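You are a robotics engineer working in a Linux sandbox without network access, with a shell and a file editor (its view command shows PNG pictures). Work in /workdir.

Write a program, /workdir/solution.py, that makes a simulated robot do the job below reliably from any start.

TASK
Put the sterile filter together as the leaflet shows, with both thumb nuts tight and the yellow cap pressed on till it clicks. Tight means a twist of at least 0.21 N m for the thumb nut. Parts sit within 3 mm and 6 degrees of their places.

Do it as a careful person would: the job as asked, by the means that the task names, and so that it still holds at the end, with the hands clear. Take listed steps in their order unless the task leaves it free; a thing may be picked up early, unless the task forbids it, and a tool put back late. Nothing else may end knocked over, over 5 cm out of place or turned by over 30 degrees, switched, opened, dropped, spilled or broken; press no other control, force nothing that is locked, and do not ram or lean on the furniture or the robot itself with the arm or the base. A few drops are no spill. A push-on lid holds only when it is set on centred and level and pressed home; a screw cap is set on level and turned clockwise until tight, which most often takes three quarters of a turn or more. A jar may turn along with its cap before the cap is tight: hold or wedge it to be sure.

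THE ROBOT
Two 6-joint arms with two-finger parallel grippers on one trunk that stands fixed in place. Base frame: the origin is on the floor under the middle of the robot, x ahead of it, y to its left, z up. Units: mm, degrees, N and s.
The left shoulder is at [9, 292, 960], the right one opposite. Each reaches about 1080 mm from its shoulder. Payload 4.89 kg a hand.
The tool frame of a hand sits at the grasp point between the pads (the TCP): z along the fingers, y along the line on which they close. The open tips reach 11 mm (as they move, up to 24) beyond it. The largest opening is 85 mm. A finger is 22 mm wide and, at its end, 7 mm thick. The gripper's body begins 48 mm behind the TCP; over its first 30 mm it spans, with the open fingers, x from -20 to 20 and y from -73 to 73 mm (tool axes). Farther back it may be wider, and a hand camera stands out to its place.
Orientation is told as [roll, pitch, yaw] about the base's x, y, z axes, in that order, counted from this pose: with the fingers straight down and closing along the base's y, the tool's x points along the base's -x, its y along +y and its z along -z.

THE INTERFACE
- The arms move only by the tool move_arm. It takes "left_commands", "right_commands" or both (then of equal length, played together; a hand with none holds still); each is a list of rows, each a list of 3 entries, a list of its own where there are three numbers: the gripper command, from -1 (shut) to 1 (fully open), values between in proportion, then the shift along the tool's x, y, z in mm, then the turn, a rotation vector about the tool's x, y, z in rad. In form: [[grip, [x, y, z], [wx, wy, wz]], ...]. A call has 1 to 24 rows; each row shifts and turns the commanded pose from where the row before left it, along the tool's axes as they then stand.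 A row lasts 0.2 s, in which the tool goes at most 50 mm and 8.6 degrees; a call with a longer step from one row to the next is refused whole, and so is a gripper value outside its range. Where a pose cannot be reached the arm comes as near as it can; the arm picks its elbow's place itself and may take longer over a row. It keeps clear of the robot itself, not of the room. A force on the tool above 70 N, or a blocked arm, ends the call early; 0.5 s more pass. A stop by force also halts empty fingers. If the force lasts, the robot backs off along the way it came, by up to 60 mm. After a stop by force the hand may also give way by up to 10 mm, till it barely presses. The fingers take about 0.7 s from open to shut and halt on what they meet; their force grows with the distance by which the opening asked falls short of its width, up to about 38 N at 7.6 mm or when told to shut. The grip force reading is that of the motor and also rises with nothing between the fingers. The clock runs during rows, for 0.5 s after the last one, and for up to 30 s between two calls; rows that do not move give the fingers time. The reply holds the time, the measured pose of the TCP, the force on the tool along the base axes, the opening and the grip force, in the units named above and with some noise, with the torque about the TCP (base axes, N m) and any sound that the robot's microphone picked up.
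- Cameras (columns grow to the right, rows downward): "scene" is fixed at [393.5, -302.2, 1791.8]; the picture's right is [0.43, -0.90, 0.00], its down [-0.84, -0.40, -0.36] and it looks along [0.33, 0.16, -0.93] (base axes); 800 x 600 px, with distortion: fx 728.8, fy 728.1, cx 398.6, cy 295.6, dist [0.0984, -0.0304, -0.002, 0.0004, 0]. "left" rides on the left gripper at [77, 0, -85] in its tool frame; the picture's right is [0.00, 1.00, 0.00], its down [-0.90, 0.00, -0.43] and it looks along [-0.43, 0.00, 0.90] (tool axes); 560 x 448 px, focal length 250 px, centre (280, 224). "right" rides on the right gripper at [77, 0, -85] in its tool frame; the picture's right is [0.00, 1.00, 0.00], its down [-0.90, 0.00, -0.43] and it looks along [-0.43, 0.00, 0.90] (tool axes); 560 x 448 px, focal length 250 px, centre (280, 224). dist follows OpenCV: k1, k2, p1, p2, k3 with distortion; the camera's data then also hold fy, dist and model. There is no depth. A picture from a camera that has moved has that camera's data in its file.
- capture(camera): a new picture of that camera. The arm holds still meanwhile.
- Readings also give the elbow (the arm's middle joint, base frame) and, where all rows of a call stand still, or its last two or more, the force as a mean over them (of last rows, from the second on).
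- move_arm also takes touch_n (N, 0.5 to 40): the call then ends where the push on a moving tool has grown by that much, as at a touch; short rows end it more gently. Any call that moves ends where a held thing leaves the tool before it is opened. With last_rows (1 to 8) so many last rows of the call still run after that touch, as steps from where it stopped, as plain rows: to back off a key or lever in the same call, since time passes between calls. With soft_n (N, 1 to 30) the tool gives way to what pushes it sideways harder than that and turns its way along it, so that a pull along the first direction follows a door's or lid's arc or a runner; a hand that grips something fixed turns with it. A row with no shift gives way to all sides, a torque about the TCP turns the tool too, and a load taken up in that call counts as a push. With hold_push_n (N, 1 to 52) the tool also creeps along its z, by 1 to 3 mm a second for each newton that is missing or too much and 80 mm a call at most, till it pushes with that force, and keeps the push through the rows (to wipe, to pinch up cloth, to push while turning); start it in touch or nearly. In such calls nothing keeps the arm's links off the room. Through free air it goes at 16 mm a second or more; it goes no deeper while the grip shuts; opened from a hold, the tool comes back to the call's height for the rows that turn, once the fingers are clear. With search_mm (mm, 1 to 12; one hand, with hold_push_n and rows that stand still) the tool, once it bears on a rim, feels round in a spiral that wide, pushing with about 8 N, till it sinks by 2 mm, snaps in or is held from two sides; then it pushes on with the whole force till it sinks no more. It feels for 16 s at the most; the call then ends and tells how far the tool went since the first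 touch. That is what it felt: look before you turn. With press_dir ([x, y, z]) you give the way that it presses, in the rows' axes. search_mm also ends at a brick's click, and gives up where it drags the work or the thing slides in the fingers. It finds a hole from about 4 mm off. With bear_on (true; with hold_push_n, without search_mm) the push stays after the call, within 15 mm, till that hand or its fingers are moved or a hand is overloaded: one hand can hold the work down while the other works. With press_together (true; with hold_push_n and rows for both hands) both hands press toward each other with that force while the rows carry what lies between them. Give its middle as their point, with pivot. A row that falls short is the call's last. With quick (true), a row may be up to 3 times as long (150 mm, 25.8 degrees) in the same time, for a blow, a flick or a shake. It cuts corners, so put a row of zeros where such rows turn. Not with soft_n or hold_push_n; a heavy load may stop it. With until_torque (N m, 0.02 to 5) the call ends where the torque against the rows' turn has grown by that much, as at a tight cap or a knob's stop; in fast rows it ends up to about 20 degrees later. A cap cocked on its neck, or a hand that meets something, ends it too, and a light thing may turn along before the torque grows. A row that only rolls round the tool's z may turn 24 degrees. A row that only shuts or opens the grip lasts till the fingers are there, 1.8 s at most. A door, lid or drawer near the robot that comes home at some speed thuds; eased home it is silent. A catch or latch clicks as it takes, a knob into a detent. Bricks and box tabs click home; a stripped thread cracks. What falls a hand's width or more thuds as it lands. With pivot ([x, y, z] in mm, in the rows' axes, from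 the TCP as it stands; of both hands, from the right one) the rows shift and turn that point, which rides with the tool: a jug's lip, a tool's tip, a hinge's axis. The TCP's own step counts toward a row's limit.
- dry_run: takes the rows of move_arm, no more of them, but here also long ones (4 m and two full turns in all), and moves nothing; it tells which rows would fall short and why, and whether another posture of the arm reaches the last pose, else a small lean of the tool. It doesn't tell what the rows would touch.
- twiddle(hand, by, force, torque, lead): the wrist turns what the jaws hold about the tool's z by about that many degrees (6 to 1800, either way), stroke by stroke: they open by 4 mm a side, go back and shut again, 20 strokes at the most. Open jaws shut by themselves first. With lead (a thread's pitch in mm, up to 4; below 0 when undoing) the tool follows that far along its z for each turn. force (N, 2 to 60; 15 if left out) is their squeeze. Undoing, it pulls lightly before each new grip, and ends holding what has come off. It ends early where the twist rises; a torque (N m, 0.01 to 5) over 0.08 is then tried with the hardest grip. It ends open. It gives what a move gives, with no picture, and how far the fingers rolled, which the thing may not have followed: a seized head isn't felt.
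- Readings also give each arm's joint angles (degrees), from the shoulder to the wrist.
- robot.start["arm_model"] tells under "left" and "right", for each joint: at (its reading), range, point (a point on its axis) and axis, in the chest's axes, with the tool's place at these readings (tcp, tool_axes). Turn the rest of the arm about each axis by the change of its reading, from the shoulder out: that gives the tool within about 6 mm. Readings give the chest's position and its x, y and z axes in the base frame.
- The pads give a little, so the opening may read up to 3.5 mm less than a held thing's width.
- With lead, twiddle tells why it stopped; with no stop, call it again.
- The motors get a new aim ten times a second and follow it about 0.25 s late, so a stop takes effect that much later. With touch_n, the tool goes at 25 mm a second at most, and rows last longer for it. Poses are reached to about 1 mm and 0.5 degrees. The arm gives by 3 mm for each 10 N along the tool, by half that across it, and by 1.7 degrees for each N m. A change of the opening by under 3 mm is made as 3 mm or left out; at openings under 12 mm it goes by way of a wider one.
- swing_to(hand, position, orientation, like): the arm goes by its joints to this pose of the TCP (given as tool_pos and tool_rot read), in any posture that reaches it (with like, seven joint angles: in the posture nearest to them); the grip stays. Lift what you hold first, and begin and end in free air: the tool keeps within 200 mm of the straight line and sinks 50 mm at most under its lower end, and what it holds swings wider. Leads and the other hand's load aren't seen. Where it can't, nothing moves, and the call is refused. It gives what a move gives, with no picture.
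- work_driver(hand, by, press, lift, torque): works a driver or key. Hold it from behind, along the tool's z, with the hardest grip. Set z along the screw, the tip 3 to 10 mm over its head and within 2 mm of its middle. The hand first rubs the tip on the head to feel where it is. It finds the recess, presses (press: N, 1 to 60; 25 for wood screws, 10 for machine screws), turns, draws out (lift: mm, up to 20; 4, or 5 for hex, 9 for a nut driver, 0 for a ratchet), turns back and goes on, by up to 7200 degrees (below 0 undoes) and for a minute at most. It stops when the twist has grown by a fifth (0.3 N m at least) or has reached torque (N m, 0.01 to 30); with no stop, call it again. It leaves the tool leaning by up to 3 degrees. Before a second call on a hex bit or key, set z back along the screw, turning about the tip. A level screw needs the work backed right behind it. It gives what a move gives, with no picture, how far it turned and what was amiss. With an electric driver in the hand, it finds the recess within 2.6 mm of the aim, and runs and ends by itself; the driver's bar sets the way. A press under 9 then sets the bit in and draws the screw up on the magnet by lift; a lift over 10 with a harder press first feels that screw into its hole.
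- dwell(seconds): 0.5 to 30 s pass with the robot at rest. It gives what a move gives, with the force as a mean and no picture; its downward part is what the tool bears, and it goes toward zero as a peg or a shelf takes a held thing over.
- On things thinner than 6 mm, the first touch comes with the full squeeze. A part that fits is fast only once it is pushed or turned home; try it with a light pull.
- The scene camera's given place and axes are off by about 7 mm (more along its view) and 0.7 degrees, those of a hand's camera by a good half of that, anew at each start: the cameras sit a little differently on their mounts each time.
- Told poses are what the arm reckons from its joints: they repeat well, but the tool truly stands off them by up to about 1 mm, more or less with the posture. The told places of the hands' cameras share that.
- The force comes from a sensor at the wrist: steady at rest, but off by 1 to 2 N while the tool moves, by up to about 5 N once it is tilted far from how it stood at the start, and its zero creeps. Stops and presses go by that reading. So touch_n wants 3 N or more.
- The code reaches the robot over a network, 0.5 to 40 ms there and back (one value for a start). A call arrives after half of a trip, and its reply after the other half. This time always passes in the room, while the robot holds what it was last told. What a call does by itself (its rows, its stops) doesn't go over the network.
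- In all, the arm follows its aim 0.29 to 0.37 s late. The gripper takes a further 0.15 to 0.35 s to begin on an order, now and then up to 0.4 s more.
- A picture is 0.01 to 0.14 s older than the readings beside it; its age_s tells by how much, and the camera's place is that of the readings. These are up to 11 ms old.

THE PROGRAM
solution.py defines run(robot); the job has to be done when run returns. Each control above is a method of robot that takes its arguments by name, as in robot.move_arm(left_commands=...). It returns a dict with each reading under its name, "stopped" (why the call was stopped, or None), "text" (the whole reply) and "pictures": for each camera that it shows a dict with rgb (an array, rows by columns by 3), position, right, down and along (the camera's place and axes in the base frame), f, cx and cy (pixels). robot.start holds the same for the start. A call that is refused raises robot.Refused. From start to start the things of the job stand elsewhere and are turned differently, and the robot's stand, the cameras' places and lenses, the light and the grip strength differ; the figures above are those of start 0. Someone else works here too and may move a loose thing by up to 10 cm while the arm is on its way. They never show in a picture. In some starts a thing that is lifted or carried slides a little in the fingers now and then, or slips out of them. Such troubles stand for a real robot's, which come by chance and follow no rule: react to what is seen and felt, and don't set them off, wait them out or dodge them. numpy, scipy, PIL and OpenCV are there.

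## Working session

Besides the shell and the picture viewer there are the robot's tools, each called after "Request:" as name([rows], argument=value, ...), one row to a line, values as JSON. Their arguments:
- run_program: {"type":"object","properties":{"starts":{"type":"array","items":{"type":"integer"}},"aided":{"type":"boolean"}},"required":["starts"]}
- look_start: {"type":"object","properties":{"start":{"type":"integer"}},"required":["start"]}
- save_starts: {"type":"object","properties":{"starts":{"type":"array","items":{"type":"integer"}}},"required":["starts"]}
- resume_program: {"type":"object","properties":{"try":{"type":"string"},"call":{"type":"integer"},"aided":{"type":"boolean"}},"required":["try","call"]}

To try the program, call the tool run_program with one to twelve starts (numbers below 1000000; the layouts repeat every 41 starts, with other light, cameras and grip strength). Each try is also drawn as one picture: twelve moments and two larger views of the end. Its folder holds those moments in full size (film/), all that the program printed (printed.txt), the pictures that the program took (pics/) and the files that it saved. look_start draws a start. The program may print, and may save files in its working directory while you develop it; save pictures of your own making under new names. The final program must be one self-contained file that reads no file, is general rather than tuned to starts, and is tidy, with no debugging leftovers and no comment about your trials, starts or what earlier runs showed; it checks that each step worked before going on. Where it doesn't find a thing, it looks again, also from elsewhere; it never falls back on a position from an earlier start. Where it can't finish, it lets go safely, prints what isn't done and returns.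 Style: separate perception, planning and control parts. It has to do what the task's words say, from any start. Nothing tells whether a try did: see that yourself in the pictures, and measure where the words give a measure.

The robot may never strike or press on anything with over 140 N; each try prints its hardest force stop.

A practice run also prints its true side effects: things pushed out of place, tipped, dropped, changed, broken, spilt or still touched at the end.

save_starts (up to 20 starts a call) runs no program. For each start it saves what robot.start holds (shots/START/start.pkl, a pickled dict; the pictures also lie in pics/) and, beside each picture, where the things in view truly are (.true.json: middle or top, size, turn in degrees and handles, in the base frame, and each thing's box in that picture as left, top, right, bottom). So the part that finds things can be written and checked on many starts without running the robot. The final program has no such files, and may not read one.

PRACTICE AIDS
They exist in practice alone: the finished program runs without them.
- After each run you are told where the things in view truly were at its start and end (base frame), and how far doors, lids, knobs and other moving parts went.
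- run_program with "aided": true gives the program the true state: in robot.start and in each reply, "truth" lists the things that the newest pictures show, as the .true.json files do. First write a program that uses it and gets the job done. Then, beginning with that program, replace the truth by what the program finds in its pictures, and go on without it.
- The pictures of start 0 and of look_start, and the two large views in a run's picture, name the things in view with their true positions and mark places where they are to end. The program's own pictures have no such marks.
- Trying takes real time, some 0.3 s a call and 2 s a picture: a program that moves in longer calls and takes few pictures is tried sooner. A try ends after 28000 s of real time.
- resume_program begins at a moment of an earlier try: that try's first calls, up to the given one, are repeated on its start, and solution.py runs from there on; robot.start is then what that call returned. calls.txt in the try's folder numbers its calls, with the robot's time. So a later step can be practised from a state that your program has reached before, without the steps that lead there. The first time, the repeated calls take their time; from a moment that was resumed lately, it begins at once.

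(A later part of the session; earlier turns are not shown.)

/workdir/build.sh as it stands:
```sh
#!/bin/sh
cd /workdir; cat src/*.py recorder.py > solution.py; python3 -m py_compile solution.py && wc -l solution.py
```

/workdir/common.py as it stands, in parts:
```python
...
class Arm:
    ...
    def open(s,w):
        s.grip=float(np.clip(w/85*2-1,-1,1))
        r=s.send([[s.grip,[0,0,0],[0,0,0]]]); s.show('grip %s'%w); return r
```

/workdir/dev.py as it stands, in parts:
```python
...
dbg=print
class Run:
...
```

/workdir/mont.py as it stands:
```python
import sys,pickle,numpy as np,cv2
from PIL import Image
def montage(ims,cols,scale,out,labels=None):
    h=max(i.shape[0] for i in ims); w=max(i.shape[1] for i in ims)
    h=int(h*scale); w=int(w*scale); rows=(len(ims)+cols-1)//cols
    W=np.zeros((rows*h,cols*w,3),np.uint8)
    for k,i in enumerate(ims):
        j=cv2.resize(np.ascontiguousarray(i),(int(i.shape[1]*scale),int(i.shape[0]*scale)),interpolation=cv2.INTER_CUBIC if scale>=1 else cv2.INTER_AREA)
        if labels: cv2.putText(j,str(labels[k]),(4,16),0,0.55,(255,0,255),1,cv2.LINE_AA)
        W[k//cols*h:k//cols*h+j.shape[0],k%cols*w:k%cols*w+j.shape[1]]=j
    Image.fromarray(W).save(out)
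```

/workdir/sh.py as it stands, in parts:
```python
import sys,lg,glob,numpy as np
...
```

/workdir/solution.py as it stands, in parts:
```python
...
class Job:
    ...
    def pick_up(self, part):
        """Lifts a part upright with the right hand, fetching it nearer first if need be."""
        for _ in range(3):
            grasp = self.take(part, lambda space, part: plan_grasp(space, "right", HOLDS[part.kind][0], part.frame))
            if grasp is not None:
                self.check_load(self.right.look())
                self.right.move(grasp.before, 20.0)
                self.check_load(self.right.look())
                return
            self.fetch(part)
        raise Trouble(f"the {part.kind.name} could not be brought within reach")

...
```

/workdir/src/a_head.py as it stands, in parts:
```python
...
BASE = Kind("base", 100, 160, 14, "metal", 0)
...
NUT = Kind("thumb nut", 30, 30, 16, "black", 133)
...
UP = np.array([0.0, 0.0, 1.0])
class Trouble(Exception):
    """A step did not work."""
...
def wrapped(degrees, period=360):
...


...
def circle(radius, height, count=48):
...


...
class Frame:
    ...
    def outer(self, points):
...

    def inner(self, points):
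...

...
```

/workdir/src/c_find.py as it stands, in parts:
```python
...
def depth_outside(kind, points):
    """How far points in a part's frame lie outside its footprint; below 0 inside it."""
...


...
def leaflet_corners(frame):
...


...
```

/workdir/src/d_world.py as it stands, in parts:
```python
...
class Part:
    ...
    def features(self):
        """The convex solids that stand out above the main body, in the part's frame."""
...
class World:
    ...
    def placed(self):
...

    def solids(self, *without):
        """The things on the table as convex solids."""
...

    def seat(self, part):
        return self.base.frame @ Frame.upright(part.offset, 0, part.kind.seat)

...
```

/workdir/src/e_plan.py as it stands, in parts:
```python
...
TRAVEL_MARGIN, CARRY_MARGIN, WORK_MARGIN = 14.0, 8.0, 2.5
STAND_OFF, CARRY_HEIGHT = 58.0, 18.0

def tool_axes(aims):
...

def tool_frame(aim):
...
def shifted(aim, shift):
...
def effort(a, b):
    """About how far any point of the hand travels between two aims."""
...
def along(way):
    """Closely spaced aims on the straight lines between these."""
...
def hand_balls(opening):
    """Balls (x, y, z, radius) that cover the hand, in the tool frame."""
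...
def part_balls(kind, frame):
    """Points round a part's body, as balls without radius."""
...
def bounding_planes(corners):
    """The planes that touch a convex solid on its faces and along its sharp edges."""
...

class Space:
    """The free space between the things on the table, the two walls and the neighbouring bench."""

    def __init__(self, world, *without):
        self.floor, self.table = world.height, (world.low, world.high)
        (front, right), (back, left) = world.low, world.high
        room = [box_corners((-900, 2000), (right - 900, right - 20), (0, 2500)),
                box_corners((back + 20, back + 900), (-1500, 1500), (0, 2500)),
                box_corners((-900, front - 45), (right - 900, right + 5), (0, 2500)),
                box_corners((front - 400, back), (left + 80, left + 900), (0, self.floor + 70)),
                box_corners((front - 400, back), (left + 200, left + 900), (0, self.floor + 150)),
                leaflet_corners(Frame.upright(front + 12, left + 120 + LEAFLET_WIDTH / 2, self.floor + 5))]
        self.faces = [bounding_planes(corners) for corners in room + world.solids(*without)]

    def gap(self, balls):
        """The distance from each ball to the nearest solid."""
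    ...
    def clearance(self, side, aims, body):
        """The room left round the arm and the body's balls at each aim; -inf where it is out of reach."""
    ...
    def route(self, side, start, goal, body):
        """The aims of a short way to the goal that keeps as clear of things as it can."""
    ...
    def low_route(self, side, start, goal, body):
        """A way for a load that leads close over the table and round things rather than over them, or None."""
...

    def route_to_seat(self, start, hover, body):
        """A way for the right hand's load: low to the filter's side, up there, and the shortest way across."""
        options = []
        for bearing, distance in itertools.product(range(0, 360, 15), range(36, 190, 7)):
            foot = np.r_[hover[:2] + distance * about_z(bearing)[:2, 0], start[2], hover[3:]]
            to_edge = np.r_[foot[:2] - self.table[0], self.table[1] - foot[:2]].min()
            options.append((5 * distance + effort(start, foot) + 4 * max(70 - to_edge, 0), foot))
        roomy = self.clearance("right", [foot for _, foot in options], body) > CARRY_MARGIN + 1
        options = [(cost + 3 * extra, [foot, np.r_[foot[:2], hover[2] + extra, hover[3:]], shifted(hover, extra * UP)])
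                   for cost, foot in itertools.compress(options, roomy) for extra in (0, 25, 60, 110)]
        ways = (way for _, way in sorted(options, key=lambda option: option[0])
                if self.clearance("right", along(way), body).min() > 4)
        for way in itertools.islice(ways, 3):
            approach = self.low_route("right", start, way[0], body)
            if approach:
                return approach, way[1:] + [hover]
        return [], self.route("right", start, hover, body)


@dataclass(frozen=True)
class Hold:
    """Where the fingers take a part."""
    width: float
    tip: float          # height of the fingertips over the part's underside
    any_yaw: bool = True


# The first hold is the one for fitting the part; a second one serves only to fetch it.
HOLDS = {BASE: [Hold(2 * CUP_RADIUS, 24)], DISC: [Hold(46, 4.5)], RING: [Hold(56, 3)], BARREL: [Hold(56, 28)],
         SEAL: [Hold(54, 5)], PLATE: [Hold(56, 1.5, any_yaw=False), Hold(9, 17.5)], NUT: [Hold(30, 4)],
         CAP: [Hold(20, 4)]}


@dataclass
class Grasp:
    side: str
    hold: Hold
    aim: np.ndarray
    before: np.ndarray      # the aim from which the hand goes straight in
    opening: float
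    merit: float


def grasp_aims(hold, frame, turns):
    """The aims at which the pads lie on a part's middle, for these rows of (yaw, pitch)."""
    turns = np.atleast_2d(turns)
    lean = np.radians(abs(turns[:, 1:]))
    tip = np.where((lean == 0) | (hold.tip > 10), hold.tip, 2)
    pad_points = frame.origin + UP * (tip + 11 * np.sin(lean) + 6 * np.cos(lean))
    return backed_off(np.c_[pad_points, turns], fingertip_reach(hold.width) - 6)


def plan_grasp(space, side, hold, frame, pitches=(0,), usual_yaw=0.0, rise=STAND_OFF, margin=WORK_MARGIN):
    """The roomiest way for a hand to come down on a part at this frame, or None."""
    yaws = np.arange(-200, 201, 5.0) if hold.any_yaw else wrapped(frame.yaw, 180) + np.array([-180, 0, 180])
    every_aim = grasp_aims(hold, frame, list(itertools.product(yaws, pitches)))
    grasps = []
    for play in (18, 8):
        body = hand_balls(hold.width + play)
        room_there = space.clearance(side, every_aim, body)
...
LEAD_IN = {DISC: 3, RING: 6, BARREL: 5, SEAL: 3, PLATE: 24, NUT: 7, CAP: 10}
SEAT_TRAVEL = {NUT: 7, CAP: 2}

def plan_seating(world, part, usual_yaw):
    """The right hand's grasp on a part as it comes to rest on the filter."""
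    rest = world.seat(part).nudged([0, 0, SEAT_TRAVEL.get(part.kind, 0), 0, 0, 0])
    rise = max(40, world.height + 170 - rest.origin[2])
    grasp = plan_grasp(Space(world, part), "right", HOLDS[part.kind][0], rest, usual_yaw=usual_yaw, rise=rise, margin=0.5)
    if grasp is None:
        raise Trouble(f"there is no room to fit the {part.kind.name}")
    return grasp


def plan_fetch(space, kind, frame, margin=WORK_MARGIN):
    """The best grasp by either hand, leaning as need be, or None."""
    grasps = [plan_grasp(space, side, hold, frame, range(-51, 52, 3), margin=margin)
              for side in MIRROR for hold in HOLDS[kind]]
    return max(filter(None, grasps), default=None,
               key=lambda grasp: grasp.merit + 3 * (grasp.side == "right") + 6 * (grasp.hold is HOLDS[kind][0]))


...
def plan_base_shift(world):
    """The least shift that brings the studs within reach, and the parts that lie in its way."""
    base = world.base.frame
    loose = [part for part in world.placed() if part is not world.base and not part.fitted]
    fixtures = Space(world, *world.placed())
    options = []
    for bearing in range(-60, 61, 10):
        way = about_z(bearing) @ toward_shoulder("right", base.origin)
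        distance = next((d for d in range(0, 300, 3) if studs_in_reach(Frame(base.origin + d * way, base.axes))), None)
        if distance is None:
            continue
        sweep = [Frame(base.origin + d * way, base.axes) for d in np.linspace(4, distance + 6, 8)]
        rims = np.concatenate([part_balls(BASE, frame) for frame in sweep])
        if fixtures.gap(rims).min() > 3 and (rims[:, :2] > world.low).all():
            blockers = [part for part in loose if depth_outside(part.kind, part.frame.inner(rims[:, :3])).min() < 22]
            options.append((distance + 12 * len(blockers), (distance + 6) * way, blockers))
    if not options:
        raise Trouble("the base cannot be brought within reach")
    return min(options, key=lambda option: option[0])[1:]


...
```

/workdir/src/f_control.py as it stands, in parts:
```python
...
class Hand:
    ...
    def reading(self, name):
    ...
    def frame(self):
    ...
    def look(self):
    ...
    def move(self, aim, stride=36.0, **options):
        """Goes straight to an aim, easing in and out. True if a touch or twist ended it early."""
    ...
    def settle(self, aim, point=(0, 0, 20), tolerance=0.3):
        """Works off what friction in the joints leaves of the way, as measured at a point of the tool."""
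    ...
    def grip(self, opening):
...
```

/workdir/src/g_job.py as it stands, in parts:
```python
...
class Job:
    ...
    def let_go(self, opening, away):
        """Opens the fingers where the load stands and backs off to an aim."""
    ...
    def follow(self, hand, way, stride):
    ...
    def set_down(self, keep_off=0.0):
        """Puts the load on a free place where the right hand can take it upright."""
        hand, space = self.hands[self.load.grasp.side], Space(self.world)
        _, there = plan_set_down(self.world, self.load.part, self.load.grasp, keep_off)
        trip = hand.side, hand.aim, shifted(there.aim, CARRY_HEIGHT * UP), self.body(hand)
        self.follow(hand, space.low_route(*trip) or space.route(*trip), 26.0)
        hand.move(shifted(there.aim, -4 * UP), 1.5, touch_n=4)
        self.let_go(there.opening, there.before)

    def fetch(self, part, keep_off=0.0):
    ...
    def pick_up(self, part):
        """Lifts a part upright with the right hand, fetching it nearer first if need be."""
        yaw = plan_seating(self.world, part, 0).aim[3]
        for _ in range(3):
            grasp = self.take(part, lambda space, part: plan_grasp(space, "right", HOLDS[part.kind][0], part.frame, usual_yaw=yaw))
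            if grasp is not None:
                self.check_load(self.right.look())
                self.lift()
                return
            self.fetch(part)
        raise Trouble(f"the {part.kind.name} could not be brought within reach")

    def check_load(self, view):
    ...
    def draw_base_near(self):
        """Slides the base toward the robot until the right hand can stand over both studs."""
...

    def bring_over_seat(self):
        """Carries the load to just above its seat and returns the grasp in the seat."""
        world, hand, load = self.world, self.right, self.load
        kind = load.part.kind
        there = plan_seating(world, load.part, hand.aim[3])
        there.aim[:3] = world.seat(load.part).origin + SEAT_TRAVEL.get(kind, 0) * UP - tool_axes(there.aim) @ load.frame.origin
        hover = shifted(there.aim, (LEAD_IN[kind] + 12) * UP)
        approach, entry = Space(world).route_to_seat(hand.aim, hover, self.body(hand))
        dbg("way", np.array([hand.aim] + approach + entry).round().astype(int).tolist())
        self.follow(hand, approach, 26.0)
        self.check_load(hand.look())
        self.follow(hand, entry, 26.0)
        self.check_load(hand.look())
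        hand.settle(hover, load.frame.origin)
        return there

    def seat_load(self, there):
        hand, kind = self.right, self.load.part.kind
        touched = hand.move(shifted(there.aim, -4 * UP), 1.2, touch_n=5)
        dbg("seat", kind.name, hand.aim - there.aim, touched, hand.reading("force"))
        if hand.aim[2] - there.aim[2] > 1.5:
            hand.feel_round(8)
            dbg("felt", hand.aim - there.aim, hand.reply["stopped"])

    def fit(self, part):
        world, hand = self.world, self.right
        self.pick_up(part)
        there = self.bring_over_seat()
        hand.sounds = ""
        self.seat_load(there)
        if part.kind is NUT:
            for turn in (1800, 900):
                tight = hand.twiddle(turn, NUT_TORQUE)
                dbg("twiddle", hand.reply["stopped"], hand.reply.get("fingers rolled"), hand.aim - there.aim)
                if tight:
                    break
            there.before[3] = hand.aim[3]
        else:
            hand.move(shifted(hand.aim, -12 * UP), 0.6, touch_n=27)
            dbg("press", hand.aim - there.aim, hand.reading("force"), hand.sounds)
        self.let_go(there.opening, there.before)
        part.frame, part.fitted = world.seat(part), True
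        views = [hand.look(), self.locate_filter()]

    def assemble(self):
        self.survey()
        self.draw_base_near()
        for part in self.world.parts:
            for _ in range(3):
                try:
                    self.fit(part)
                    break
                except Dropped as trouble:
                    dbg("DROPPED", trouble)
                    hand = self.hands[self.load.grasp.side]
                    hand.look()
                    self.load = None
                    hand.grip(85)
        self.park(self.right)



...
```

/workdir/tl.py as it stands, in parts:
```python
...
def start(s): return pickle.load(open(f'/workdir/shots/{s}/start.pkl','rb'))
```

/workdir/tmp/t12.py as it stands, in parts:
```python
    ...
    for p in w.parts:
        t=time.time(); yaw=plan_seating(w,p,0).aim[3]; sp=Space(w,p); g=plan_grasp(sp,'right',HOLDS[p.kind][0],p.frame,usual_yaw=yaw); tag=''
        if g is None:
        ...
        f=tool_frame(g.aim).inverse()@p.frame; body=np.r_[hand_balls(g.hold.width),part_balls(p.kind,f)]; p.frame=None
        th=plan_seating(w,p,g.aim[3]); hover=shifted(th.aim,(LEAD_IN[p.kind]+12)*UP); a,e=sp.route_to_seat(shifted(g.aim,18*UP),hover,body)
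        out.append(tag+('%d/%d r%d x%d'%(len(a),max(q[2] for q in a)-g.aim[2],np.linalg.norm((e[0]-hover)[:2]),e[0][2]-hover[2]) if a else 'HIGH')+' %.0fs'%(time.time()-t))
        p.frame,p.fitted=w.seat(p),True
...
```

```bash
cd /workdir && grep -E '^(turn|back)' runs/008_start0/printed.txt | cut -c1-170; ls runs/008_start0 runs/013_start0
```

```text
turn t 449.4 pos [754.6, -135.3, 907.9] rot [0.0, 0.1, -137.8] F [2.8, 0.9, 3.7] T [0.17, 0.13, 0.03] w 29.3 22.0 stop None ['hardest press of base, trunk or arm so far: 
back t 454.2 pos [753.1, -136.1, 906.1] rot [0.1, 0.1, 137.4] F [0.3, 0.6, 0.1] T [-0.07, 0.04, -0.01] w 40.3 0.0 stop None ['hardest press of base, trunk or arm so far: 
turn t 461.2 pos [753.2, -136.2, 905.1] rot [0.0, 0.0, -137.6] F [0.8, 0.4, 4.5] T [0.01, 0.2, 0.03] w 29.3 37.0 stop None ['hardest press of base, trunk or arm so far: 4
back t 466.0 pos [753.4, -136.2, 903.6] rot [0.2, 0.0, 137.3] F [1.2, 0.5, -0.3] T [-0.06, 0.15, -0.01] w 39.9 0.0 stop None ['hardest press of base, trunk or arm so far:
turn t 473.1 pos [753.4, -135.9, 902.6] rot [-0.1, 0.0, -137.8] F [1.4, 0.8, 3.7] T [-0.07, 0.14, 0.03] w 29.6 31.7 stop None ['hardest press of base, trunk or arm so far
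back t 477.6 pos [753.5, -136.1, 901.1] rot [0.2, -0.1, 137.6] F [1.6, 0.2, 0.4] T [-0.02, 0.23, 0.0] w 40.3 0.1 stop None ['hardest press of base, trunk or arm so far: 4
turn t 484.2 pos [753.4, -135.8, 900.3] rot [-0.1, -0.2, -138.0] F [0.6, 0.2, 4.7] T [0.06, 0.05, 0.03] w 30.0 30.7 stop None ['hardest press of base, trunk or arm so far
back t 488.9 pos [753.5, -135.9, 898.4] rot [0.2, -0.3, 137.6] F [0.9, 0.0, 0.5] T [0.02, 0.13, 0.0] w 40.3 0.1 stop None ['hardest press of base, trunk or arm so far: 40
turn t 495.6 pos [753.4, -135.8, 897.8] rot [0.0, 0.0, -137.9] F [0.4, -0.8, 4.8] T [0.12, 0.11, 0.01] w 29.6 33.9 stop None ['hardest press of base, trunk or arm so far:
back t 500.3 pos [753.4, -135.9, 895.8] rot [0.2, 0.2, 137.5] F [0.6, -0.3, 0.5] T [0.06, 0.1, -0.01] w 40.3 0.1 stop None ['hardest press of base, trunk or arm so far: 4
turn t 511.8 pos [753.2, -135.9, 896.2] rot [0.0, -0.1, -137.7] F [0.4, -0.1, 5.3] T [0.03, 0.09, 0.07] w 29.3 36.4 stop None ['hardest press of base, trunk or arm so far
back t 516.5 pos [753.2, -136.2, 895.3] rot [0.1, 0.1, 137.7] F [1.0, -0.4, 0.9] T [0.07, 0.14, -0.02] w 39.9 0.1 stop None ['hardest press of base, trunk or arm so far: 
turn t 524.0 pos [753.4, -135.4, 896.2] rot [0.0, 0.0, -137.9] F [0.1, 2.2, 3.4] T [0.06, 0.1, 0.01] w 28.9 30.3 stop None ['hardest press of base, trunk or arm so far: 4
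back t 528.7 pos [753.3, -136.1, 895.1] rot [0.1, -0.2, 137.5] F [1.0, -0.6, 0.0] T [0.09, 0.13, -0.03] w 39.9 0.0 stop None ['hardest press of base, trunk or arm so far:
turn t 536.5 pos [753.2, -135.9, 896.3] rot [0.0, -0.1, -138.0] F [-1.3, 1.2, 5.2] T [0.16, -0.11, 0.04] w 29.3 30.3 stop None ['hardest press of base, trunk or arm so fa
back t 541.3 pos [753.7, -136.1, 894.9] rot [0.1, 0.1, 137.6] F [1.0, -1.5, 2.6] T [-0.03, 0.02, 0.03] w 39.9 0.1 stop None ['hardest press of base, trunk or arm so far: 
turn t 545.7 pos [753.8, -135.4, 896.3] rot [0.1, 0.1, 18.7] F [1.9, 0.1, -2.8] T [0.07, 0.01, -0.2] w 28.9 35.7 stop stopped in row 11 (right hand): the torque grew by t
runs/008_start0:
calls.txt
film
film.png
log.pkl
pics
printed.txt
solution.py

runs/013_start0:
calls.txt
dbg.txt
film
film.png
log.pkl
pics
printed.txt
solution.py
state.pkl
```

```bash
cd /workdir && python3 - <<'E'
p='src/e_plan.py'; s=open(p).read()
a=s.index('\n    def route_to_seat'); b=s.index('\n\n@dataclass(frozen=True)\nclass Hold')
s=s[:a]+s[b:]
a=s.index('def plan_seating'); b=s.index('def plan_fetch')
s=s[:a]+'''@dataclass
class Seating:
    """How the right hand brings a part onto the filter."""
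    aim: np.ndarray     # with the part at rest
    away: np.ndarray    # to which the empty hand rises
    entry: list         # from low beside the base, up and across to just over the seat


def plan_seatings(world, part, held, start):
    """Ways to seat a part that is held like this, those that pass over least of the filter first."""
    space, kind, base = Space(world, part), part.kind, world.base.frame
    width = HOLDS[kind][0].width
    load = part_balls(kind, held)
    body = np.r_[hand_balls(width), load]
    rest = world.seat(part).outer([0, 0, SEAT_TRAVEL.get(kind, 0)])
    yaws = wrapped(base.yaw + held.yaw, 180) + np.arange(-180, 181, 10 if kind.is_round else 180)
    steps = np.arange(30, 170, 4)[:, None] * (circle(1, 0, 24) @ base.axes.T)[:, None]
    options = []
    for yaw in yaws[abs(yaws) < (45 if kind is NUT else 200)]:
        aim = np.r_[rest - tool_axes([0, 0, 0, yaw, 0]) @ held.origin, yaw, 0]
        away = np.r_[aim[:2], max(aim[2] + 40, world.height + 195), aim[3:]]
        room = space.clearance("right", along([aim, away]), hand_balls(width + RELEASE_PLAY)).min()
        if room < 0.5:
            continue
        hover = shifted(aim, (LEAD_IN[kind] + HOVER) * UP)
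        rims = base.inner(tool_frame(aim).outer(load[:, :3]) + steps[:, :, None])
        nearest = (depth_outside(BASE, rims).min(axis=2) > CARRY_MARGIN + 2).argmax(axis=1)
        shifts = np.concatenate([steps[np.arange(len(steps)), nearest] * stretch for stretch in (1, 1.3)])
        feet = np.array([shifted(np.r_[aim[:2], start[2], aim[3:]], shift) for shift in shifts])
        for foot in feet[space.clearance("right", feet, body) > CARRY_MARGIN]:
            to_edge = np.r_[foot[:2] - world.low, world.high - foot[:2]].min()
            cost = (5 * np.linalg.norm((foot - aim)[:2]) + effort(start, foot) + 4 * max(70 - to_edge, 0)
                    + 40 * max(5 - room, 0))
            for extra in (0, 25, 60, 110):
                over = shifted(hover, extra * UP)
                options.append((cost + 3 * extra, Seating(aim, away, [foot, np.r_[foot[:2], over[2:]], over, hover])))
    return (seating for _, seating in sorted(options, key=lambda option: option[0])
            if space.clearance("right", along(seating.entry), body).min() > 3)


def plan_carry(world, part, held, start):
    """The best seating for the right hand's load, and the way to where its entry begins."""
    space = Space(world, part)
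    body = np.r_[hand_balls(HOLDS[part.kind][0].width), part_balls(part.kind, held)]
    seatings = list(itertools.islice(plan_seatings(world, part, held, start), 6))
    if not seatings:
        raise Trouble(f"there is no room to fit the {part.kind.name}")
    for seating in seatings:
        way = space.low_route("right", start, seating.entry[0], body)
        if way:
            return seating, way
    return seatings[0], space.route("right", start, seatings[0].entry[0], body)


'''+s[b:]
s=s.replace("STAND_OFF, CARRY_HEIGHT = 58.0, 18.0","STAND_OFF, CARRY_HEIGHT, HOVER, RELEASE_PLAY = 58.0, 18.0, 12.0, 11.0")
open(p,'w').write(s)

p='src/g_job.py'; s=open(p).read()
s=s.replace('''        yaw = plan_seating(self.world, part, 0).aim[3]
''','').replace("part.frame, usual_yaw=yaw))","part.frame))")
a=s.index('    def bring_over_seat'); b=s.index('    def seat_load')
s=s[:a]+'''    def bring_over_seat(self):
        """Carries the load to just above its seat."""
        world, hand, load = self.world, self.right, self.load
        seating, way = plan_carry(world, load.part, load.frame, hand.aim)
        dbg("way", np.array([hand.aim] + way + seating.entry[1::2]).round().astype(int).tolist())
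        self.follow(hand, way, 26.0)
        self.check_load(hand.look())
        self.follow(hand, seating.entry, 26.0)
        self.check_load(hand.look())
        hand.settle(seating.entry[-1], load.frame.origin)
        return seating

'''+s[b:]
s=s.replace("there.before[3] = hand.aim[3]","there.away[3] = hand.aim[3]").replace('''        self.let_go(there.opening, there.before)
        part.frame, part.fitted''','''        self.let_go(self.load.grasp.hold.width + RELEASE_PLAY, there.away)
        part.frame, part.fitted''')
s=s.replace('''            there.away[3] = hand.aim[3]
''','''            hand.grip(0)
            for _ in range(2):
                hand.move(hand.aim + (0, 0, 0, -25, 0), 2.0, until_torque=0.3, hold_push_n=12)
                dbg("proof", hand.aim - there.aim, hand.reading("torque"), hand.reading("force"), hand.reply["stopped"])
                hand.grip(40)
                dbg("zero", hand.reading("torque"))
                hand.grip(0)
            there.away[3] = hand.aim[3]
''')
open(p,'w').write(s)
E
python3 - <<'E'
s=open('/workdir/tmp/t12.py').read()
s=s.replace("yaw=plan_seating(w,p,0).aim[3]","yaw=0")
a=s.index("        th=plan_seating"); b=s.index("        out.append")
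s=s[:a]+"        th,a=plan_carry(w,p,f,shifted(g.aim,18*UP)); e=th.entry[1:]; hover=e[-1]\n"+s[b:]
open('/workdir/tmp/t12.py','w').write(s)
E
python3 tmp/t12.py 30; ./build.sh
```

```text
1 1/18 r86 x0 0s | F1/18 1/18 r102 x0 1s | F1/18 3/38 r94 x0 1s | 1/18 r90 x0 0s | 2/38 r126 x0 0s | F3/67 2/18 r78 x0 1s | F1/18 2/37 r78 x0 1s | 2/18 r90 x0 0s
10 F3/38 1/18 r153 x0 1s | 1/18 r163 x0 0s | 1/18 r163 x0 0s | 1/18 r118 x60 0s | 1/18 r117 x0 0s | F1/18 2/18 r78 x0 1s | F1/18 1/18 r77 x0 1s | F1/18 2/18 r96 x0 1s
13 2/18 r118 x0 0s | F1/18 3/18 r126 x0 1s | 1/18 r126 x0 0s | F1/18 2/18 r126 x0 1s | 1/18 r117 x0 0s | 2/18 r77 x0 0s | 2/18 r78 x0 0s | 2/18 r90 x0 0s
15 F1/18 2/37 r98 x0 1s | 1/18 r125 x0 0s | F1/18 1/18 r125 x0 1s | 2/18 r122 x0 0s | 1/18 r117 x0 0s | 3/18 r70 x0 0s | 1/18 r70 x0 0s | F1/18 1/18 r96 x0 1s
3 2/37 r86 x0 0s | 1/18 r102 x0 0s | F2/18 2/18 r90 x0 1s | 3/18 r89 x0 0s | 1/18 r125 x0 0s | FNone 2/37 r77 x0 0s | F1/18 2/18 r78 x0 1s | 2/18 r96 x0 0s
6 1/18 r86 x0 0s | 2/18 r94 x0 0s | F1/18 2/18 r94 x0 1s | 1/18 r90 x0 0s | F2/18 1/18 r117 x0 1s | 2/18 r78 x0 0s | 1/18 r70 x0 0s | 2/18 r91 x0 0s
41 2/18 r86 x0 0s | 3/18 r102 x0 0s | F1/18 3/18 r102 x0 2s | FNone 1/18 r102 x0 1s | 1/18 r117 x0 0s | 2/18 r78 x0 0s | 1/18 r70 x0 0s | F1/18 2/18 r90 x0 1s
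43 1/18 r85 x0 0s | 1/18 r102 x0 0s | 1/18 r93 x0 0s | 2/38 r89 x0 0s | F1/18 2/38 r126 x0 1s | 3/37 r77 x0 0s | 2/18 r70 x0 0s | 1/18 r96 x0 0s
48 2/37 r85 x0 0s | F1/18 3/38 r93 x0 1s | F2/18 2/38 r90 x0 1s | 3/38 r90 x0 0s | 1/18 r125 x0 0s | 2/18 r78 x0 0s | F1/18 2/18 r78 x0 1s | 1/18 r96 x0 0s
55 F1/18 3/37 r118 x0 1s | 1/18 r125 x0 0s | 1/18 r122 x0 0s | 2/18 r122 x60 0s | 1/18 r117 x0 0s | 3/18 r70 x0 0s | F2/18 2/18 r70 x0 0s | 2/18 r96 x0 0s
58 F1/18 3/37 r85 x0 2s | 3/18 r102 x0 0s | 3/18 r102 x0 0s | 1/18 r102 x0 0s | 1/18 r116 x0 0s | 2/18 r78 x0 0s | 1/18 r70 x0 0s | F1/18 2/18 r96 x0 0s
60 2/37 r98 x0 0s | 2/18 r102 x0 0s | 2/18 r102 x0 0s | 1/18 r121 x0 0s | 1/18 r117 x0 0s | 3/18 r78 x0 0s | F1/18 1/18 r77 x0 1s | 1/18 r91 x0 0s
61 2/37 r85 x0 0s | 1/18 r125 x0 0s | 1/18 r125 x0 0s | F1/18 2/38 r121 x0 1s | 1/18 r117 x0 0s | F1/18 2/18 r78 x0 1s | 2/18 r70 x0 0s | 2/18 r96 x0 0s
64 2/37 r86 x0 0s | F1/18 3/38 r101 x0 1s | 2/18 r101 x0 0s | 2/18 r89 x0 0s | 1/18 r117 x0 0s | 2/18 r77 x0 0s | F1/18 1/18 r77 x0 0s | 1/18 r91 x0 0s
67 1/18 r118 x0 0s | F1/18 1/18 r126 x0 2s | F2/18 2/18 r126 x0 1s | F1/18 1/18 r122 x60 1s | 1/18 r117 x0 0s | 4/18 r77 x0 0s | 1/18 r77 x0 0s | 2/18 r91 x0 0s
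69 2/37 r85 x0 0s | 1/18 r93 x0 0s | 1/18 r93 x0 0s | 2/38 r89 x0 0s | 1/18 r122 x0 0s | F1/18 3/18 r77 x0 1s | 1/18 r70 x0 0s | F1/18 1/18 r96 x0 1s
1452 solution.py
```

Request:
run_program(starts=[2,4,22,25,60,13,5,7], aided=true)

```text
start 2: the program ran to its end; ended at 127 s after 58 calls; force stops 0; side effects: fh base is still touched; fh frit is still touched; picture: runs/014_start2/film.png
truly, at the start (base frame, mm): filter base middle [872.0, -210.0, 813.0], turned -90.0 degrees; porous support disc middle [757.0, -225.0, 747.0], turned -133.0 degrees; membrane ring middle [754.0, -106.0, 747.0], turned -41.0 degrees; filter barrel middle [803.0, 85.0, 767.0], turned 101.0 degrees; stepped seal middle [876.0, -422.0, 747.0], turned -30.0 degrees; head plate middle [759.0, -474.0, 754.0], turned 60.0 degrees; thumb nut middle [877.0, -339.0, 748.0], turned 179.0 degrees; thumb nut middle [706.0, -351.0, 748.0], turned 73.0 degrees; inlet cap middle [775.0, -334.0, 749.0], turned 20.0 degrees; track shoe middle [545.0, 301.0, 768.0], turned -95.0 degrees; door middle [100.0, -672.0, 999.0], turned to 0.0 degrees (shut 0.0, open 100.0); retaining cap middle [440.0, 295.0, 747.0], turned 90.0 degrees
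truly, at the end (base frame, mm): filter base middle [872.0, -210.0, 813.0], turned -90.0 degrees; porous support disc middle [871.0, -209.0, 787.0], turned -57.0 degrees; membrane ring middle [754.0, -106.0, 747.0], turned -41.0 degrees; filter barrel middle [803.0, 85.0, 767.0], turned 101.0 degrees; stepped seal middle [876.0, -422.0, 747.0], turned -30.0 degrees; head plate middle [759.0, -474.0, 754.0], turned 60.0 degrees; thumb nut middle [877.0, -339.0, 748.0], turned 179.0 degrees; inlet cap middle [775.0, -334.0, 749.0], turned 20.0 degrees; filter leaflet middle [1039.0, -231.0, 873.0], turned -90.0 degrees; track shoe middle [545.0, 301.0, 768.0], turned -95.0 degrees; track shoe middle [544.0, 379.0, 768.0], turned -86.0 degrees; star nut middle [460.0, 365.0, 748.0], turned 90.0 degrees; retaining cap middle [440.0, 295.0, 747.0], turned 90.0 degrees; pump leaflet middle [769.0, 510.0, 873.0], turned -90.0 degrees
truly, parts that move: door turns from 0 (shut) to 100 (open) degrees: 0 at the start, 0 to 0 on the way, 0 at the end
#58 Not done: the right arm fell short of its aim

start 4: the program ran to its end; ended at 125 s after 54 calls; force stops 0; side effects: fh base is still touched; fh frit is still touched; picture: runs/014_start4/film.png
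truly, at the start (base frame, mm): filter base middle [863.0, -289.0, 813.0], turned -95.0 degrees; porous support disc middle [808.0, 25.0, 747.0], turned 104.0 degrees; membrane ring middle [733.0, -174.0, 747.0], turned -176.0 degrees; filter barrel middle [864.0, -78.0, 767.0], turned 152.0 degrees; stepped seal middle [722.0, -477.0, 747.0], turned -171.0 degrees; head plate middle [747.0, -301.0, 754.0], turned -92.0 degrees; thumb nut middle [882.0, -484.0, 748.0], turned 24.0 degrees; thumb nut middle [910.0, -557.0, 748.0], turned -25.0 degrees; inlet cap middle [799.0, -501.0, 749.0], turned 157.0 degrees; door middle [100.0, -722.0, 999.0], turned to 0.0 degrees (shut 0.0, open 100.0); track shoe middle [546.0, 251.0, 768.0], turned -95.0 degrees; retaining cap middle [440.0, 245.0, 747.0], turned 90.0 degrees
truly, at the end (base frame, mm): filter base middle [863.0, -289.0, 813.0], turned -95.0 degrees; porous support disc middle [862.0, -290.0, 787.0], turned 29.0 degrees; membrane ring middle [733.0, -174.0, 747.0], turned -176.0 degrees; filter barrel middle [864.0, -78.0, 767.0], turned 152.0 degrees; stepped seal middle [722.0, -477.0, 747.0], turned -171.0 degrees; head plate middle [747.0, -301.0, 754.0], turned -92.0 degrees; thumb nut middle [882.0, -484.0, 748.0], turned 24.0 degrees; filter leaflet middle [1040.0, -265.0, 873.0], turned -88.0 degrees; track shoe middle [546.0, 251.0, 768.0], turned -95.0 degrees; pump leaflet middle [769.0, 460.0, 873.0], turned -90.0 degrees
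truly, parts that move: door turns from 0 (shut) to 100 (open) degrees: 0 at the start, 0 to 0 on the way, 0 at the end
#54 Not done: the right arm fell short of its aim

start 22: the program ran to its end; ended at 108 s after 47 calls; force stops 0; side effects: none; picture: runs/014_start22/film.png
truly, at the start (base frame, mm): filter base middle [891.0, -159.0, 813.0], turned -174.0 degrees; porous support disc middle [928.0, 27.0, 747.0], turned 2.0 degrees; membrane ring middle [712.0, -61.0, 747.0], turned 62.0 degrees; filter barrel middle [790.0, 30.0, 767.0], turned -86.0 degrees; stepped seal middle [922.0, -314.0, 747.0], turned 34.0 degrees; head plate middle [757.0, -218.0, 754.0], turned -91.0 degrees; thumb nut middle [823.0, -525.0, 748.0], turned 44.0 degrees; thumb nut middle [943.0, -555.0, 748.0], turned -116.0 degrees; inlet cap middle [767.0, -418.0, 749.0], turned 70.0 degrees; track shoe middle [595.0, 301.0, 768.0], turned -95.0 degrees; retaining cap middle [490.0, 295.0, 747.0], turned 90.0 degrees; track shoe middle [594.0, 379.0, 768.0], turned -86.0 degrees; star nut middle [510.0, 365.0, 748.0], turned 90.0 degrees; star nut middle [438.0, 365.0, 748.0], turned 90.0 degrees
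truly, at the end (base frame, mm): filter base middle [891.0, -159.0, 813.0], turned -174.0 degrees; porous support disc middle [928.0, 27.0, 747.0], turned 2.0 degrees; membrane ring middle [712.0, -61.0, 747.0], turned 62.0 degrees; filter barrel middle [790.0, 30.0, 767.0], turned -86.0 degrees; stepped seal middle [922.0, -314.0, 747.0], turned 34.0 degrees; head plate middle [715.0, -287.0, 754.0], turned -98.0 degrees; thumb nut middle [823.0, -525.0, 748.0], turned 44.0 degrees; thumb nut middle [943.0, -555.0, 748.0], turned -116.0 degrees; inlet cap middle [767.0, -418.0, 749.0], turned 70.0 degrees; star nut middle [438.0, 365.0, 748.0], turned 90.0 degrees; retaining cap middle [490.0, 295.0, 747.0], turned 90.0 degrees; star nut middle [510.0, 365.0, 748.0], turned 90.0 degrees; track shoe middle [595.0, 301.0, 768.0], turned -95.0 degrees; track shoe middle [594.0, 379.0, 768.0], turned -86.0 degrees; pump drive middle [565.0, 510.0, 811.0], turned -90.0 degrees; rotor guard middle [438.0, 505.0, 745.0], turned -93.0 degrees
#47 Not done: stopped in row 7 (right hand): the held thing left the tool; the commanded pose is now the measured one

start 25: the program ran to its end; ended at 200 s after 84 calls; force stops 0; side effects: none; picture: runs/014_start25/film.png
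truly, at the start (base frame, mm): filter base middle [904.0, -113.0, 813.0], turned -93.0 degrees; porous support disc middle [872.0, 98.0, 747.0], turned 11.0 degrees; membrane ring middle [786.0, -16.0, 747.0], turned -165.0 degrees; filter barrel middle [962.0, 82.0, 767.0], turned 55.0 degrees; stepped seal middle [865.0, -309.0, 747.0], turned -101.0 degrees; head plate middle [790.0, -160.0, 754.0], turned -87.0 degrees; thumb nut middle [807.0, -488.0, 748.0], turned 133.0 degrees; thumb nut middle [758.0, -305.0, 748.0], turned 57.0 degrees; inlet cap middle [915.0, -372.0, 749.0], turned 22.0 degrees; door middle [150.0, -622.0, 999.0], turned to 0.0 degrees (shut 0.0, open 100.0); track shoe middle [595.0, 351.0, 768.0], turned -95.0 degrees; retaining cap middle [490.0, 345.0, 747.0], turned 90.0 degrees
truly, at the end (base frame, mm): filter base middle [929.0, -142.0, 813.0], turned -100.0 degrees; porous support disc middle [872.0, 98.0, 747.0], turned 11.0 degrees; membrane ring middle [786.0, -16.0, 747.0], turned -165.0 degrees; filter barrel middle [962.0, 82.0, 767.0], turned 55.0 degrees; stepped seal middle [865.0, -309.0, 747.0], turned -101.0 degrees; head plate middle [745.0, 124.0, 754.0], turned -87.0 degrees; thumb nut middle [807.0, -488.0, 748.0], turned 133.0 degrees; thumb nut middle [758.0, -305.0, 748.0], turned 57.0 degrees; inlet cap middle [915.0, -372.0, 749.0], turned 22.0 degrees; filter leaflet middle [1089.0, -192.0, 873.0], turned -89.0 degrees; track shoe middle [595.0, 351.0, 768.0], turned -95.0 degrees
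truly, parts that move: door turns from 0 (shut) to 100 (open) degrees: 0 at the start, 0 to 0 on the way, 0 at the end
#84 Not done: the base could not be gripped

start 60: the program ran to its end; ended at 122 s after 55 calls; force stops 0; side effects: fh frit is still touched; picture: runs/014_start60/film.png
truly, at the start (base frame, mm): filter base middle [766.0, -181.0, 813.0], turned -82.0 degrees; porous support disc middle [727.0, -321.0, 747.0], turned 5.0 degrees; membrane ring middle [679.0, 1.0, 747.0], turned 60.0 degrees; filter barrel middle [774.0, 7.0, 767.0], turned -32.0 degrees; stepped seal middle [763.0, -435.0, 747.0], turned -115.0 degrees; head plate middle [627.0, -260.0, 754.0], turned 76.0 degrees; thumb nut middle [667.0, -449.0, 748.0], turned 138.0 degrees; thumb nut middle [660.0, -579.0, 748.0], turned -2.0 degrees; inlet cap middle [657.0, -380.0, 749.0], turned 55.0 degrees; track shoe middle [445.0, 301.0, 768.0], turned -95.0 degrees
truly, at the end (base frame, mm): filter base middle [766.0, -181.0, 813.0], turned -82.0 degrees; porous support disc middle [764.0, -182.0, 787.0], turned 91.0 degrees; membrane ring middle [679.0, 1.0, 747.0], turned 60.0 degrees; filter barrel middle [774.0, 7.0, 767.0], turned -32.0 degrees; stepped seal middle [763.0, -435.0, 747.0], turned -115.0 degrees; head plate middle [627.0, -260.0, 754.0], turned 76.0 degrees; thumb nut middle [667.0, -449.0, 748.0], turned 138.0 degrees; thumb nut middle [660.0, -579.0, 748.0], turned -2.0 degrees; filter leaflet middle [944.0, -217.0, 873.0], turned -90.0 degrees; pump leaflet middle [669.0, 510.0, 873.0], turned -90.0 degrees
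#55 Not done: the right arm fell short of its aim

start 13: the program ran to its end; ended at 122 s after 57 calls; force stops 0; side effects: fh base is still touched; fh frit is still touched; picture: runs/014_start13/film.png
truly, at the start (base frame, mm): filter base middle [778.0, -207.0, 813.0], turned -93.0 degrees; porous support disc middle [703.0, 77.0, 747.0], turned 37.0 degrees; membrane ring middle [906.0, 87.0, 747.0], turned 133.0 degrees; filter barrel middle [721.0, -20.0, 767.0], turned 26.0 degrees; stepped seal middle [678.0, -477.0, 747.0], turned 44.0 degrees; head plate middle [670.0, -217.0, 754.0], turned -92.0 degrees; thumb nut middle [725.0, -346.0, 748.0], turned -51.0 degrees; thumb nut middle [773.0, -461.0, 748.0], turned 100.0 degrees; inlet cap middle [807.0, -383.0, 749.0], turned 126.0 degrees; track shoe middle [495.0, 301.0, 768.0], turned -95.0 degrees; retaining cap middle [390.0, 295.0, 747.0], turned 90.0 degrees; track shoe middle [494.0, 379.0, 768.0], turned -86.0 degrees; star nut middle [410.0, 365.0, 748.0], turned 90.0 degrees
truly, at the end (base frame, mm): filter base middle [778.0, -207.0, 813.0], turned -93.0 degrees; porous support disc middle [778.0, -206.0, 787.0], turned 104.0 degrees; membrane ring middle [906.0, 87.0, 747.0], turned 133.0 degrees; filter barrel middle [721.0, -20.0, 767.0], turned 26.0 degrees; head plate middle [670.0, -217.0, 754.0], turned -92.0 degrees; thumb nut middle [725.0, -346.0, 748.0], turned -51.0 degrees; inlet cap middle [807.0, -383.0, 749.0], turned 126.0 degrees; filter leaflet middle [956.0, -244.0, 873.0], turned -87.0 degrees; pump leaflet middle [719.0, 510.0, 873.0], turned -90.0 degrees
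#57 Not done: the right arm fell short of its aim

start 5: the program ran to its end; ended at 136 s after 64 calls; force stops 0; side effects: fh frit is still touched; picture: runs/014_start5/film.png
truly, at the start (base frame, mm): filter base middle [857.0, -196.0, 813.0], turned 88.0 degrees; porous support disc middle [868.0, 36.0, 747.0], turned -36.0 degrees; membrane ring middle [682.0, 90.0, 747.0], turned 70.0 degrees; filter barrel middle [824.0, 133.0, 767.0], turned -109.0 degrees; stepped seal middle [810.0, -465.0, 747.0], turned 127.0 degrees; head plate middle [730.0, -135.0, 754.0], turned -116.0 degrees; thumb nut middle [752.0, -344.0, 748.0], turned -167.0 degrees; thumb nut middle [888.0, -364.0, 748.0], turned 171.0 degrees; inlet cap middle [745.0, -247.0, 749.0], turned -156.0 degrees; track shoe middle [545.0, 351.0, 768.0], turned -95.0 degrees; retaining cap middle [440.0, 345.0, 747.0], turned 90.0 degrees
truly, at the end (base frame, mm): filter base middle [857.0, -196.0, 813.0], turned 88.0 degrees; porous support disc middle [859.0, -196.0, 787.0], turned -108.0 degrees; membrane ring middle [682.0, 90.0, 747.0], turned 70.0 degrees; filter barrel middle [824.0, 133.0, 767.0], turned -109.0 degrees; stepped seal middle [810.0, -465.0, 747.0], turned 127.0 degrees; head plate middle [730.0, -135.0, 754.0], turned -116.0 degrees; thumb nut middle [752.0, -344.0, 748.0], turned -167.0 degrees; thumb nut middle [888.0, -364.0, 748.0], turned 171.0 degrees; inlet cap middle [745.0, -247.0, 749.0], turned -156.0 degrees; filter leaflet middle [1036.0, -196.0, 873.0], turned -89.0 degrees; track shoe middle [545.0, 351.0, 768.0], turned -95.0 degrees; retaining cap middle [440.0, 345.0, 747.0], turned 90.0 degrees; star nut middle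 [460.0, 415.0, 748.0], turned 90.0 degrees; track shoe middle [544.0, 429.0, 768.0], turned -86.0 degrees; star nut middle [388.0, 415.0, 748.0], turned 90.0 degrees; pump drive middle [515.0, 560.0, 811.0], turned -90.0 degrees
#64 Not done: the right arm fell short of its aim

start 7: the program ran to its end; ended at 124 s after 58 calls; force stops 0; side effects: fh base is still touched; fh frit is still touched; picture: runs/014_start7/film.png
truly, at the start (base frame, mm): filter base middle [855.0, -181.0, 813.0], turned -89.0 degrees; porous support disc middle [715.0, 120.0, 747.0], turned 78.0 degrees; membrane ring middle [872.0, 39.0, 747.0], turned -150.0 degrees; filter barrel middle [1000.0, 89.0, 767.0], turned -152.0 degrees; stepped seal middle [862.0, -350.0, 747.0], turned -83.0 degrees; head plate middle [744.0, -52.0, 754.0], turned -84.0 degrees; thumb nut middle [793.0, -419.0, 748.0], turned 120.0 degrees; thumb nut middle [835.0, -515.0, 748.0], turned 111.0 degrees; inlet cap middle [744.0, -222.0, 749.0], turned 180.0 degrees; track shoe middle [546.0, 351.0, 768.0], turned -95.0 degrees; retaining cap middle [440.0, 345.0, 747.0], turned 90.0 degrees
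truly, at the end (base frame, mm): filter base middle [855.0, -181.0, 813.0], turned -89.0 degrees; porous support disc middle [854.0, -181.0, 787.0], turned 9.0 degrees; membrane ring middle [872.0, 39.0, 747.0], turned -150.0 degrees; filter barrel middle [1000.0, 89.0, 767.0], turned -152.0 degrees; stepped seal middle [862.0, -350.0, 747.0], turned -83.0 degrees; head plate middle [744.0, -52.0, 754.0], turned -84.0 degrees; thumb nut middle [793.0, -419.0, 748.0], turned 120.0 degrees; thumb nut middle [835.0, -515.0, 748.0], turned 111.0 degrees; inlet cap middle [744.0, -222.0, 749.0], turned 180.0 degrees; filter leaflet middle [1029.0, -201.0, 873.0], turned -91.0 degrees
#58 Not done: the right arm fell short of its aim
```

```bash
cd /workdir && python3 sh.py 014_start60 54 55; python3 sh.py 014_start13 56 57; python3 sh.py 014_start2 57 58; tail -n +6 runs/014_start25/dbg.txt | cut -c1-150; python3 sh.py 014_start25 50 64
```

```text
54 move r 4 g37 {'hold_push_n': 8, 'search_mm': 4} t117.6 [763.7, -182.8, 810.2] [-0.8, 0.2, 124.3] [2.0, 0.4, 0.2] w 45.2 39.4 row 4 (right hand): it sank and bears again, or is held from two 
55 move r 21 g37 {'touch_n': 27} t122.4 [765.0, -182.7, 809.6] [-0.1, 0.3, 124.3] [-2.6, 1.0, 24.1] w 45.2 39.5  
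56 move r 16 g37 {'touch_n': 5} t117.6 [775.9, -206.9, 806.0] [-0.1, 0.0, 36.6] [0.1, 0.2, 0.7] w 45.9 20.9 row 16 (right hand): the force on the tool changed by as much as 
57 move r 21 g37 {'touch_n': 27} t122.4 [776.7, -206.8, 805.5] [0.0, 0.0, 37.1] [-5.2, -2.1, 23.9] w 45.9 21.6  
57 move r 16 g37 {'touch_n': 5} t121.6 [869.9, -210.2, 806.0] [0.0, 0.1, 69.9] [0.3, -0.8, 0.8] w 45.6 21.4 row 16 (right hand): the force on the tool changed by as much as 
58 move r 21 g37 {'touch_n': 27} t126.5 [870.3, -210.1, 805.6] [-0.3, -0.1, 69.9] [-2.3, -1.3, 21.1] w 45.6 21.3  
#40 take head plate right [ 790.49 -158.85  781.77    0.      0.  ] 27 [ 790.49 -158.85] [ 790.3  -158.53]
#44 gripped 10.0 23.8 [ 0.23  0.32 41.93]
#53 take base right [ 902.42 -111.66  782.01    0.      0.  ] 80.0 [ 902.42 -111.66] [ 914.44 -123.7 ]
#56 take base right [ 914.44 -123.7   782.01    0.      0.  ] 80.0 [ 914.44 -123.7 ] [ 925.06 -135.6 ]
#59 take base right [ 925.06 -135.6   782.01    0.      0.  ] 80.0 [ 925.06 -135.6 ] [ 926.2  -140.31]
#62 take base right [ 926.2  -140.31  782.01    0.      0.  ] 80.0 [ 926.2  -140.31] [ 926.25 -140.58]
#67 take base right [ 926.25 -140.58  782.01    0.      0.  ] 80.0 [ 926.25 -140.58] [ 926.23 -140.5 ]
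#72 take base right [ 926.23 -140.5   782.01    0.      0.  ] 80.0 [ 926.23 -140.5 ] [ 926.38 -140.31]
#77 take base right [ 926.38 -140.31  782.01    0.      0.  ] 80.0 [ 926.38 -140.31] [ 925.97 -140.42]
#82 take base right [ 925.97 -140.42  782.01    0.      0.  ] 80.0 [ 925.97 -140.42] [ 926.14 -140.42]
#84 Not done: the base could not be gripped
50 move r 6 g27  t120.6 [745.4, 125.3, 839.7] [-0.2, 0.0, 0.0] [-0.1, 0.2, 0.4] w 27.3 0.0  
51 move r 1 g80  t124.2 [745.4, 125.3, 839.6] [-0.2, 0.0, 0.0] [-0.4, 0.2, 0.3] w 80.7 0.3  
52 move r 11 g80  t127.8 [900.5, -109.3, 841.2] [-0.5, -0.1, 0.4] [-5.7, 6.2, 0.8] w 78.3 0.0  
53 capture right
54 move r 1 g80  t131.0 [900.6, -109.0, 840.8] [-0.6, -0.4, 0.2] [-5.0, 7.5, 1.4] w 78.8 0.0  
55 move r 4 g80  t132.5 [912.9, -121.5, 841.5] [-1.0, -0.6, 0.0] [-6.3, 9.4, 4.0] w 79.7 0.0  
56 capture right
57 move r 1 g80  t135.5 [912.9, -121.5, 841.4] [-1.0, -0.6, -0.1] [-6.2, 9.4, 3.8] w 79.7 0.1  
58 move r 6 g80  t137.4 [852.0, -139.5, 931.9] [0.9, 0.2, -0.1] [0.0, -1.0, 0.7] w 80.7 0.0  
59 capture right
60 move r 1 g80  t140.4 [851.9, -139.5, 931.6] [1.0, 0.3, -0.1] [-0.2, -0.7, 0.2] w 80.7 0.1  
61 move r 4 g80  t142.0 [852.2, -141.7, 931.3] [0.0, 0.1, -0.1] [-0.1, -0.2, 0.1] w 80.7 0.1  
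62 capture right
63 move r 24 g80 {'touch_n': 7} t148.4 [900.3, -141.2, 834.1] [-0.1, 0.0, -0.2] [-0.1, 0.1, -0.4] w 80.7 0.1 row 24 (right hand): the force on the tool changed by as much as 
64 move r 7 g80  t150.5 [850.9, -141.4, 932.8] [0.0, 0.1, -0.1] [-0.6, -0.6, -0.1] w 80.7 0.0  
```

```bash
cd /workdir && python3 - <<'E'
p='src/g_job.py'; s=open(p).read()
s=s.replace("hand.move(shifted(hand.aim, -12 * UP), 0.6, touch_n=27)","hand.move(shifted(hand.aim, -19 * UP), 0.8, touch_n=26)")
s=s.replace('''        self.draw_base_near()
        for part in self.world.parts:
            for _ in range(3):
                try:
''','''        for part in self.world.parts:
            for _ in range(3):
                try:
                    self.draw_base_near()
''')
open(p,'w').write(s)
p='src/e_plan.py'; s=open(p).read()
s=s.replace('''        self.faces = [bounding_planes(corners) for corners in room + world.solids(*without)]
''','''        studs = world.studs() if world.base in without else []
        self.faces = [bounding_planes(corners) for corners in room + studs + world.solids(*without)]
''')
s=s.replace('''    fixtures = Space(world, *world.placed())
''','''    leaflet = bounding_planes(leaflet_corners(world.leaflet))
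''').replace("if fixtures.gap(rims).min() > 3 and","if height_over(leaflet, rims[:, :3]).min() > 3 and")
s=s.replace('''class Space:
''','''def height_over(planes, points):
    """How far points lie outside a convex solid, given by its bounding planes."""
    return (points @ planes[:, :3].T + planes[:, 3]).max(axis=-1)


class Space:
''')
open(p,'w').write(s)
p='src/d_world.py'; s=open(p).read()
s=s.replace('''    def seat(self, part):''','''    def studs(self):
        return [self.base.frame.outer(stud) for stud in self.base.features()[:2]]

    def seat(self, part):''')
open(p,'w').write(s)
E
cat > tmp/t13.py <<'E'
exec(open('/workdir/dev.py').read())
for d,n in (('014_start25',53),('014_start22',40)):
    R=Run(d); w=R.world([m for m in R.ns if m<=n][-1]); w.plate.frame=None
    g=plan_grasp(Space(w,w.base), "right", HOLDS[BASE][0], w.base.frame, range(-30, 31, 3), rise=150); print(g, plan_base_shift(w))
E
python3 tmp/t13.py; ./build.sh
```

```text
Grasp(side='right', hold=Hold(width=62.0, tip=24, any_yaw=True), aim=array([ 902.42, -111.66,  782.01,   40.  ,    0.  ]), before=array([ 902.42, -111.66,  840.01,   40.  ,    0.  ]), opening=80.0, merit=np.float64(21.053715614746235)) (array([-36.71, -30.92,   0.  ]), [])
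Grasp(side='right', hold=Hold(width=62.0, tip=24, any_yaw=True), aim=array([ 891.06, -158.72,  781.61,  -40.  ,    0.  ]), before=array([ 891.06, -158.72,  931.61,  -40.  ,    0.  ]), opening=80.0, merit=np.float64(21.226609021362034)) (array([-53.54,  -7.  ,   0.  ]), [])
1461 solution.py
```

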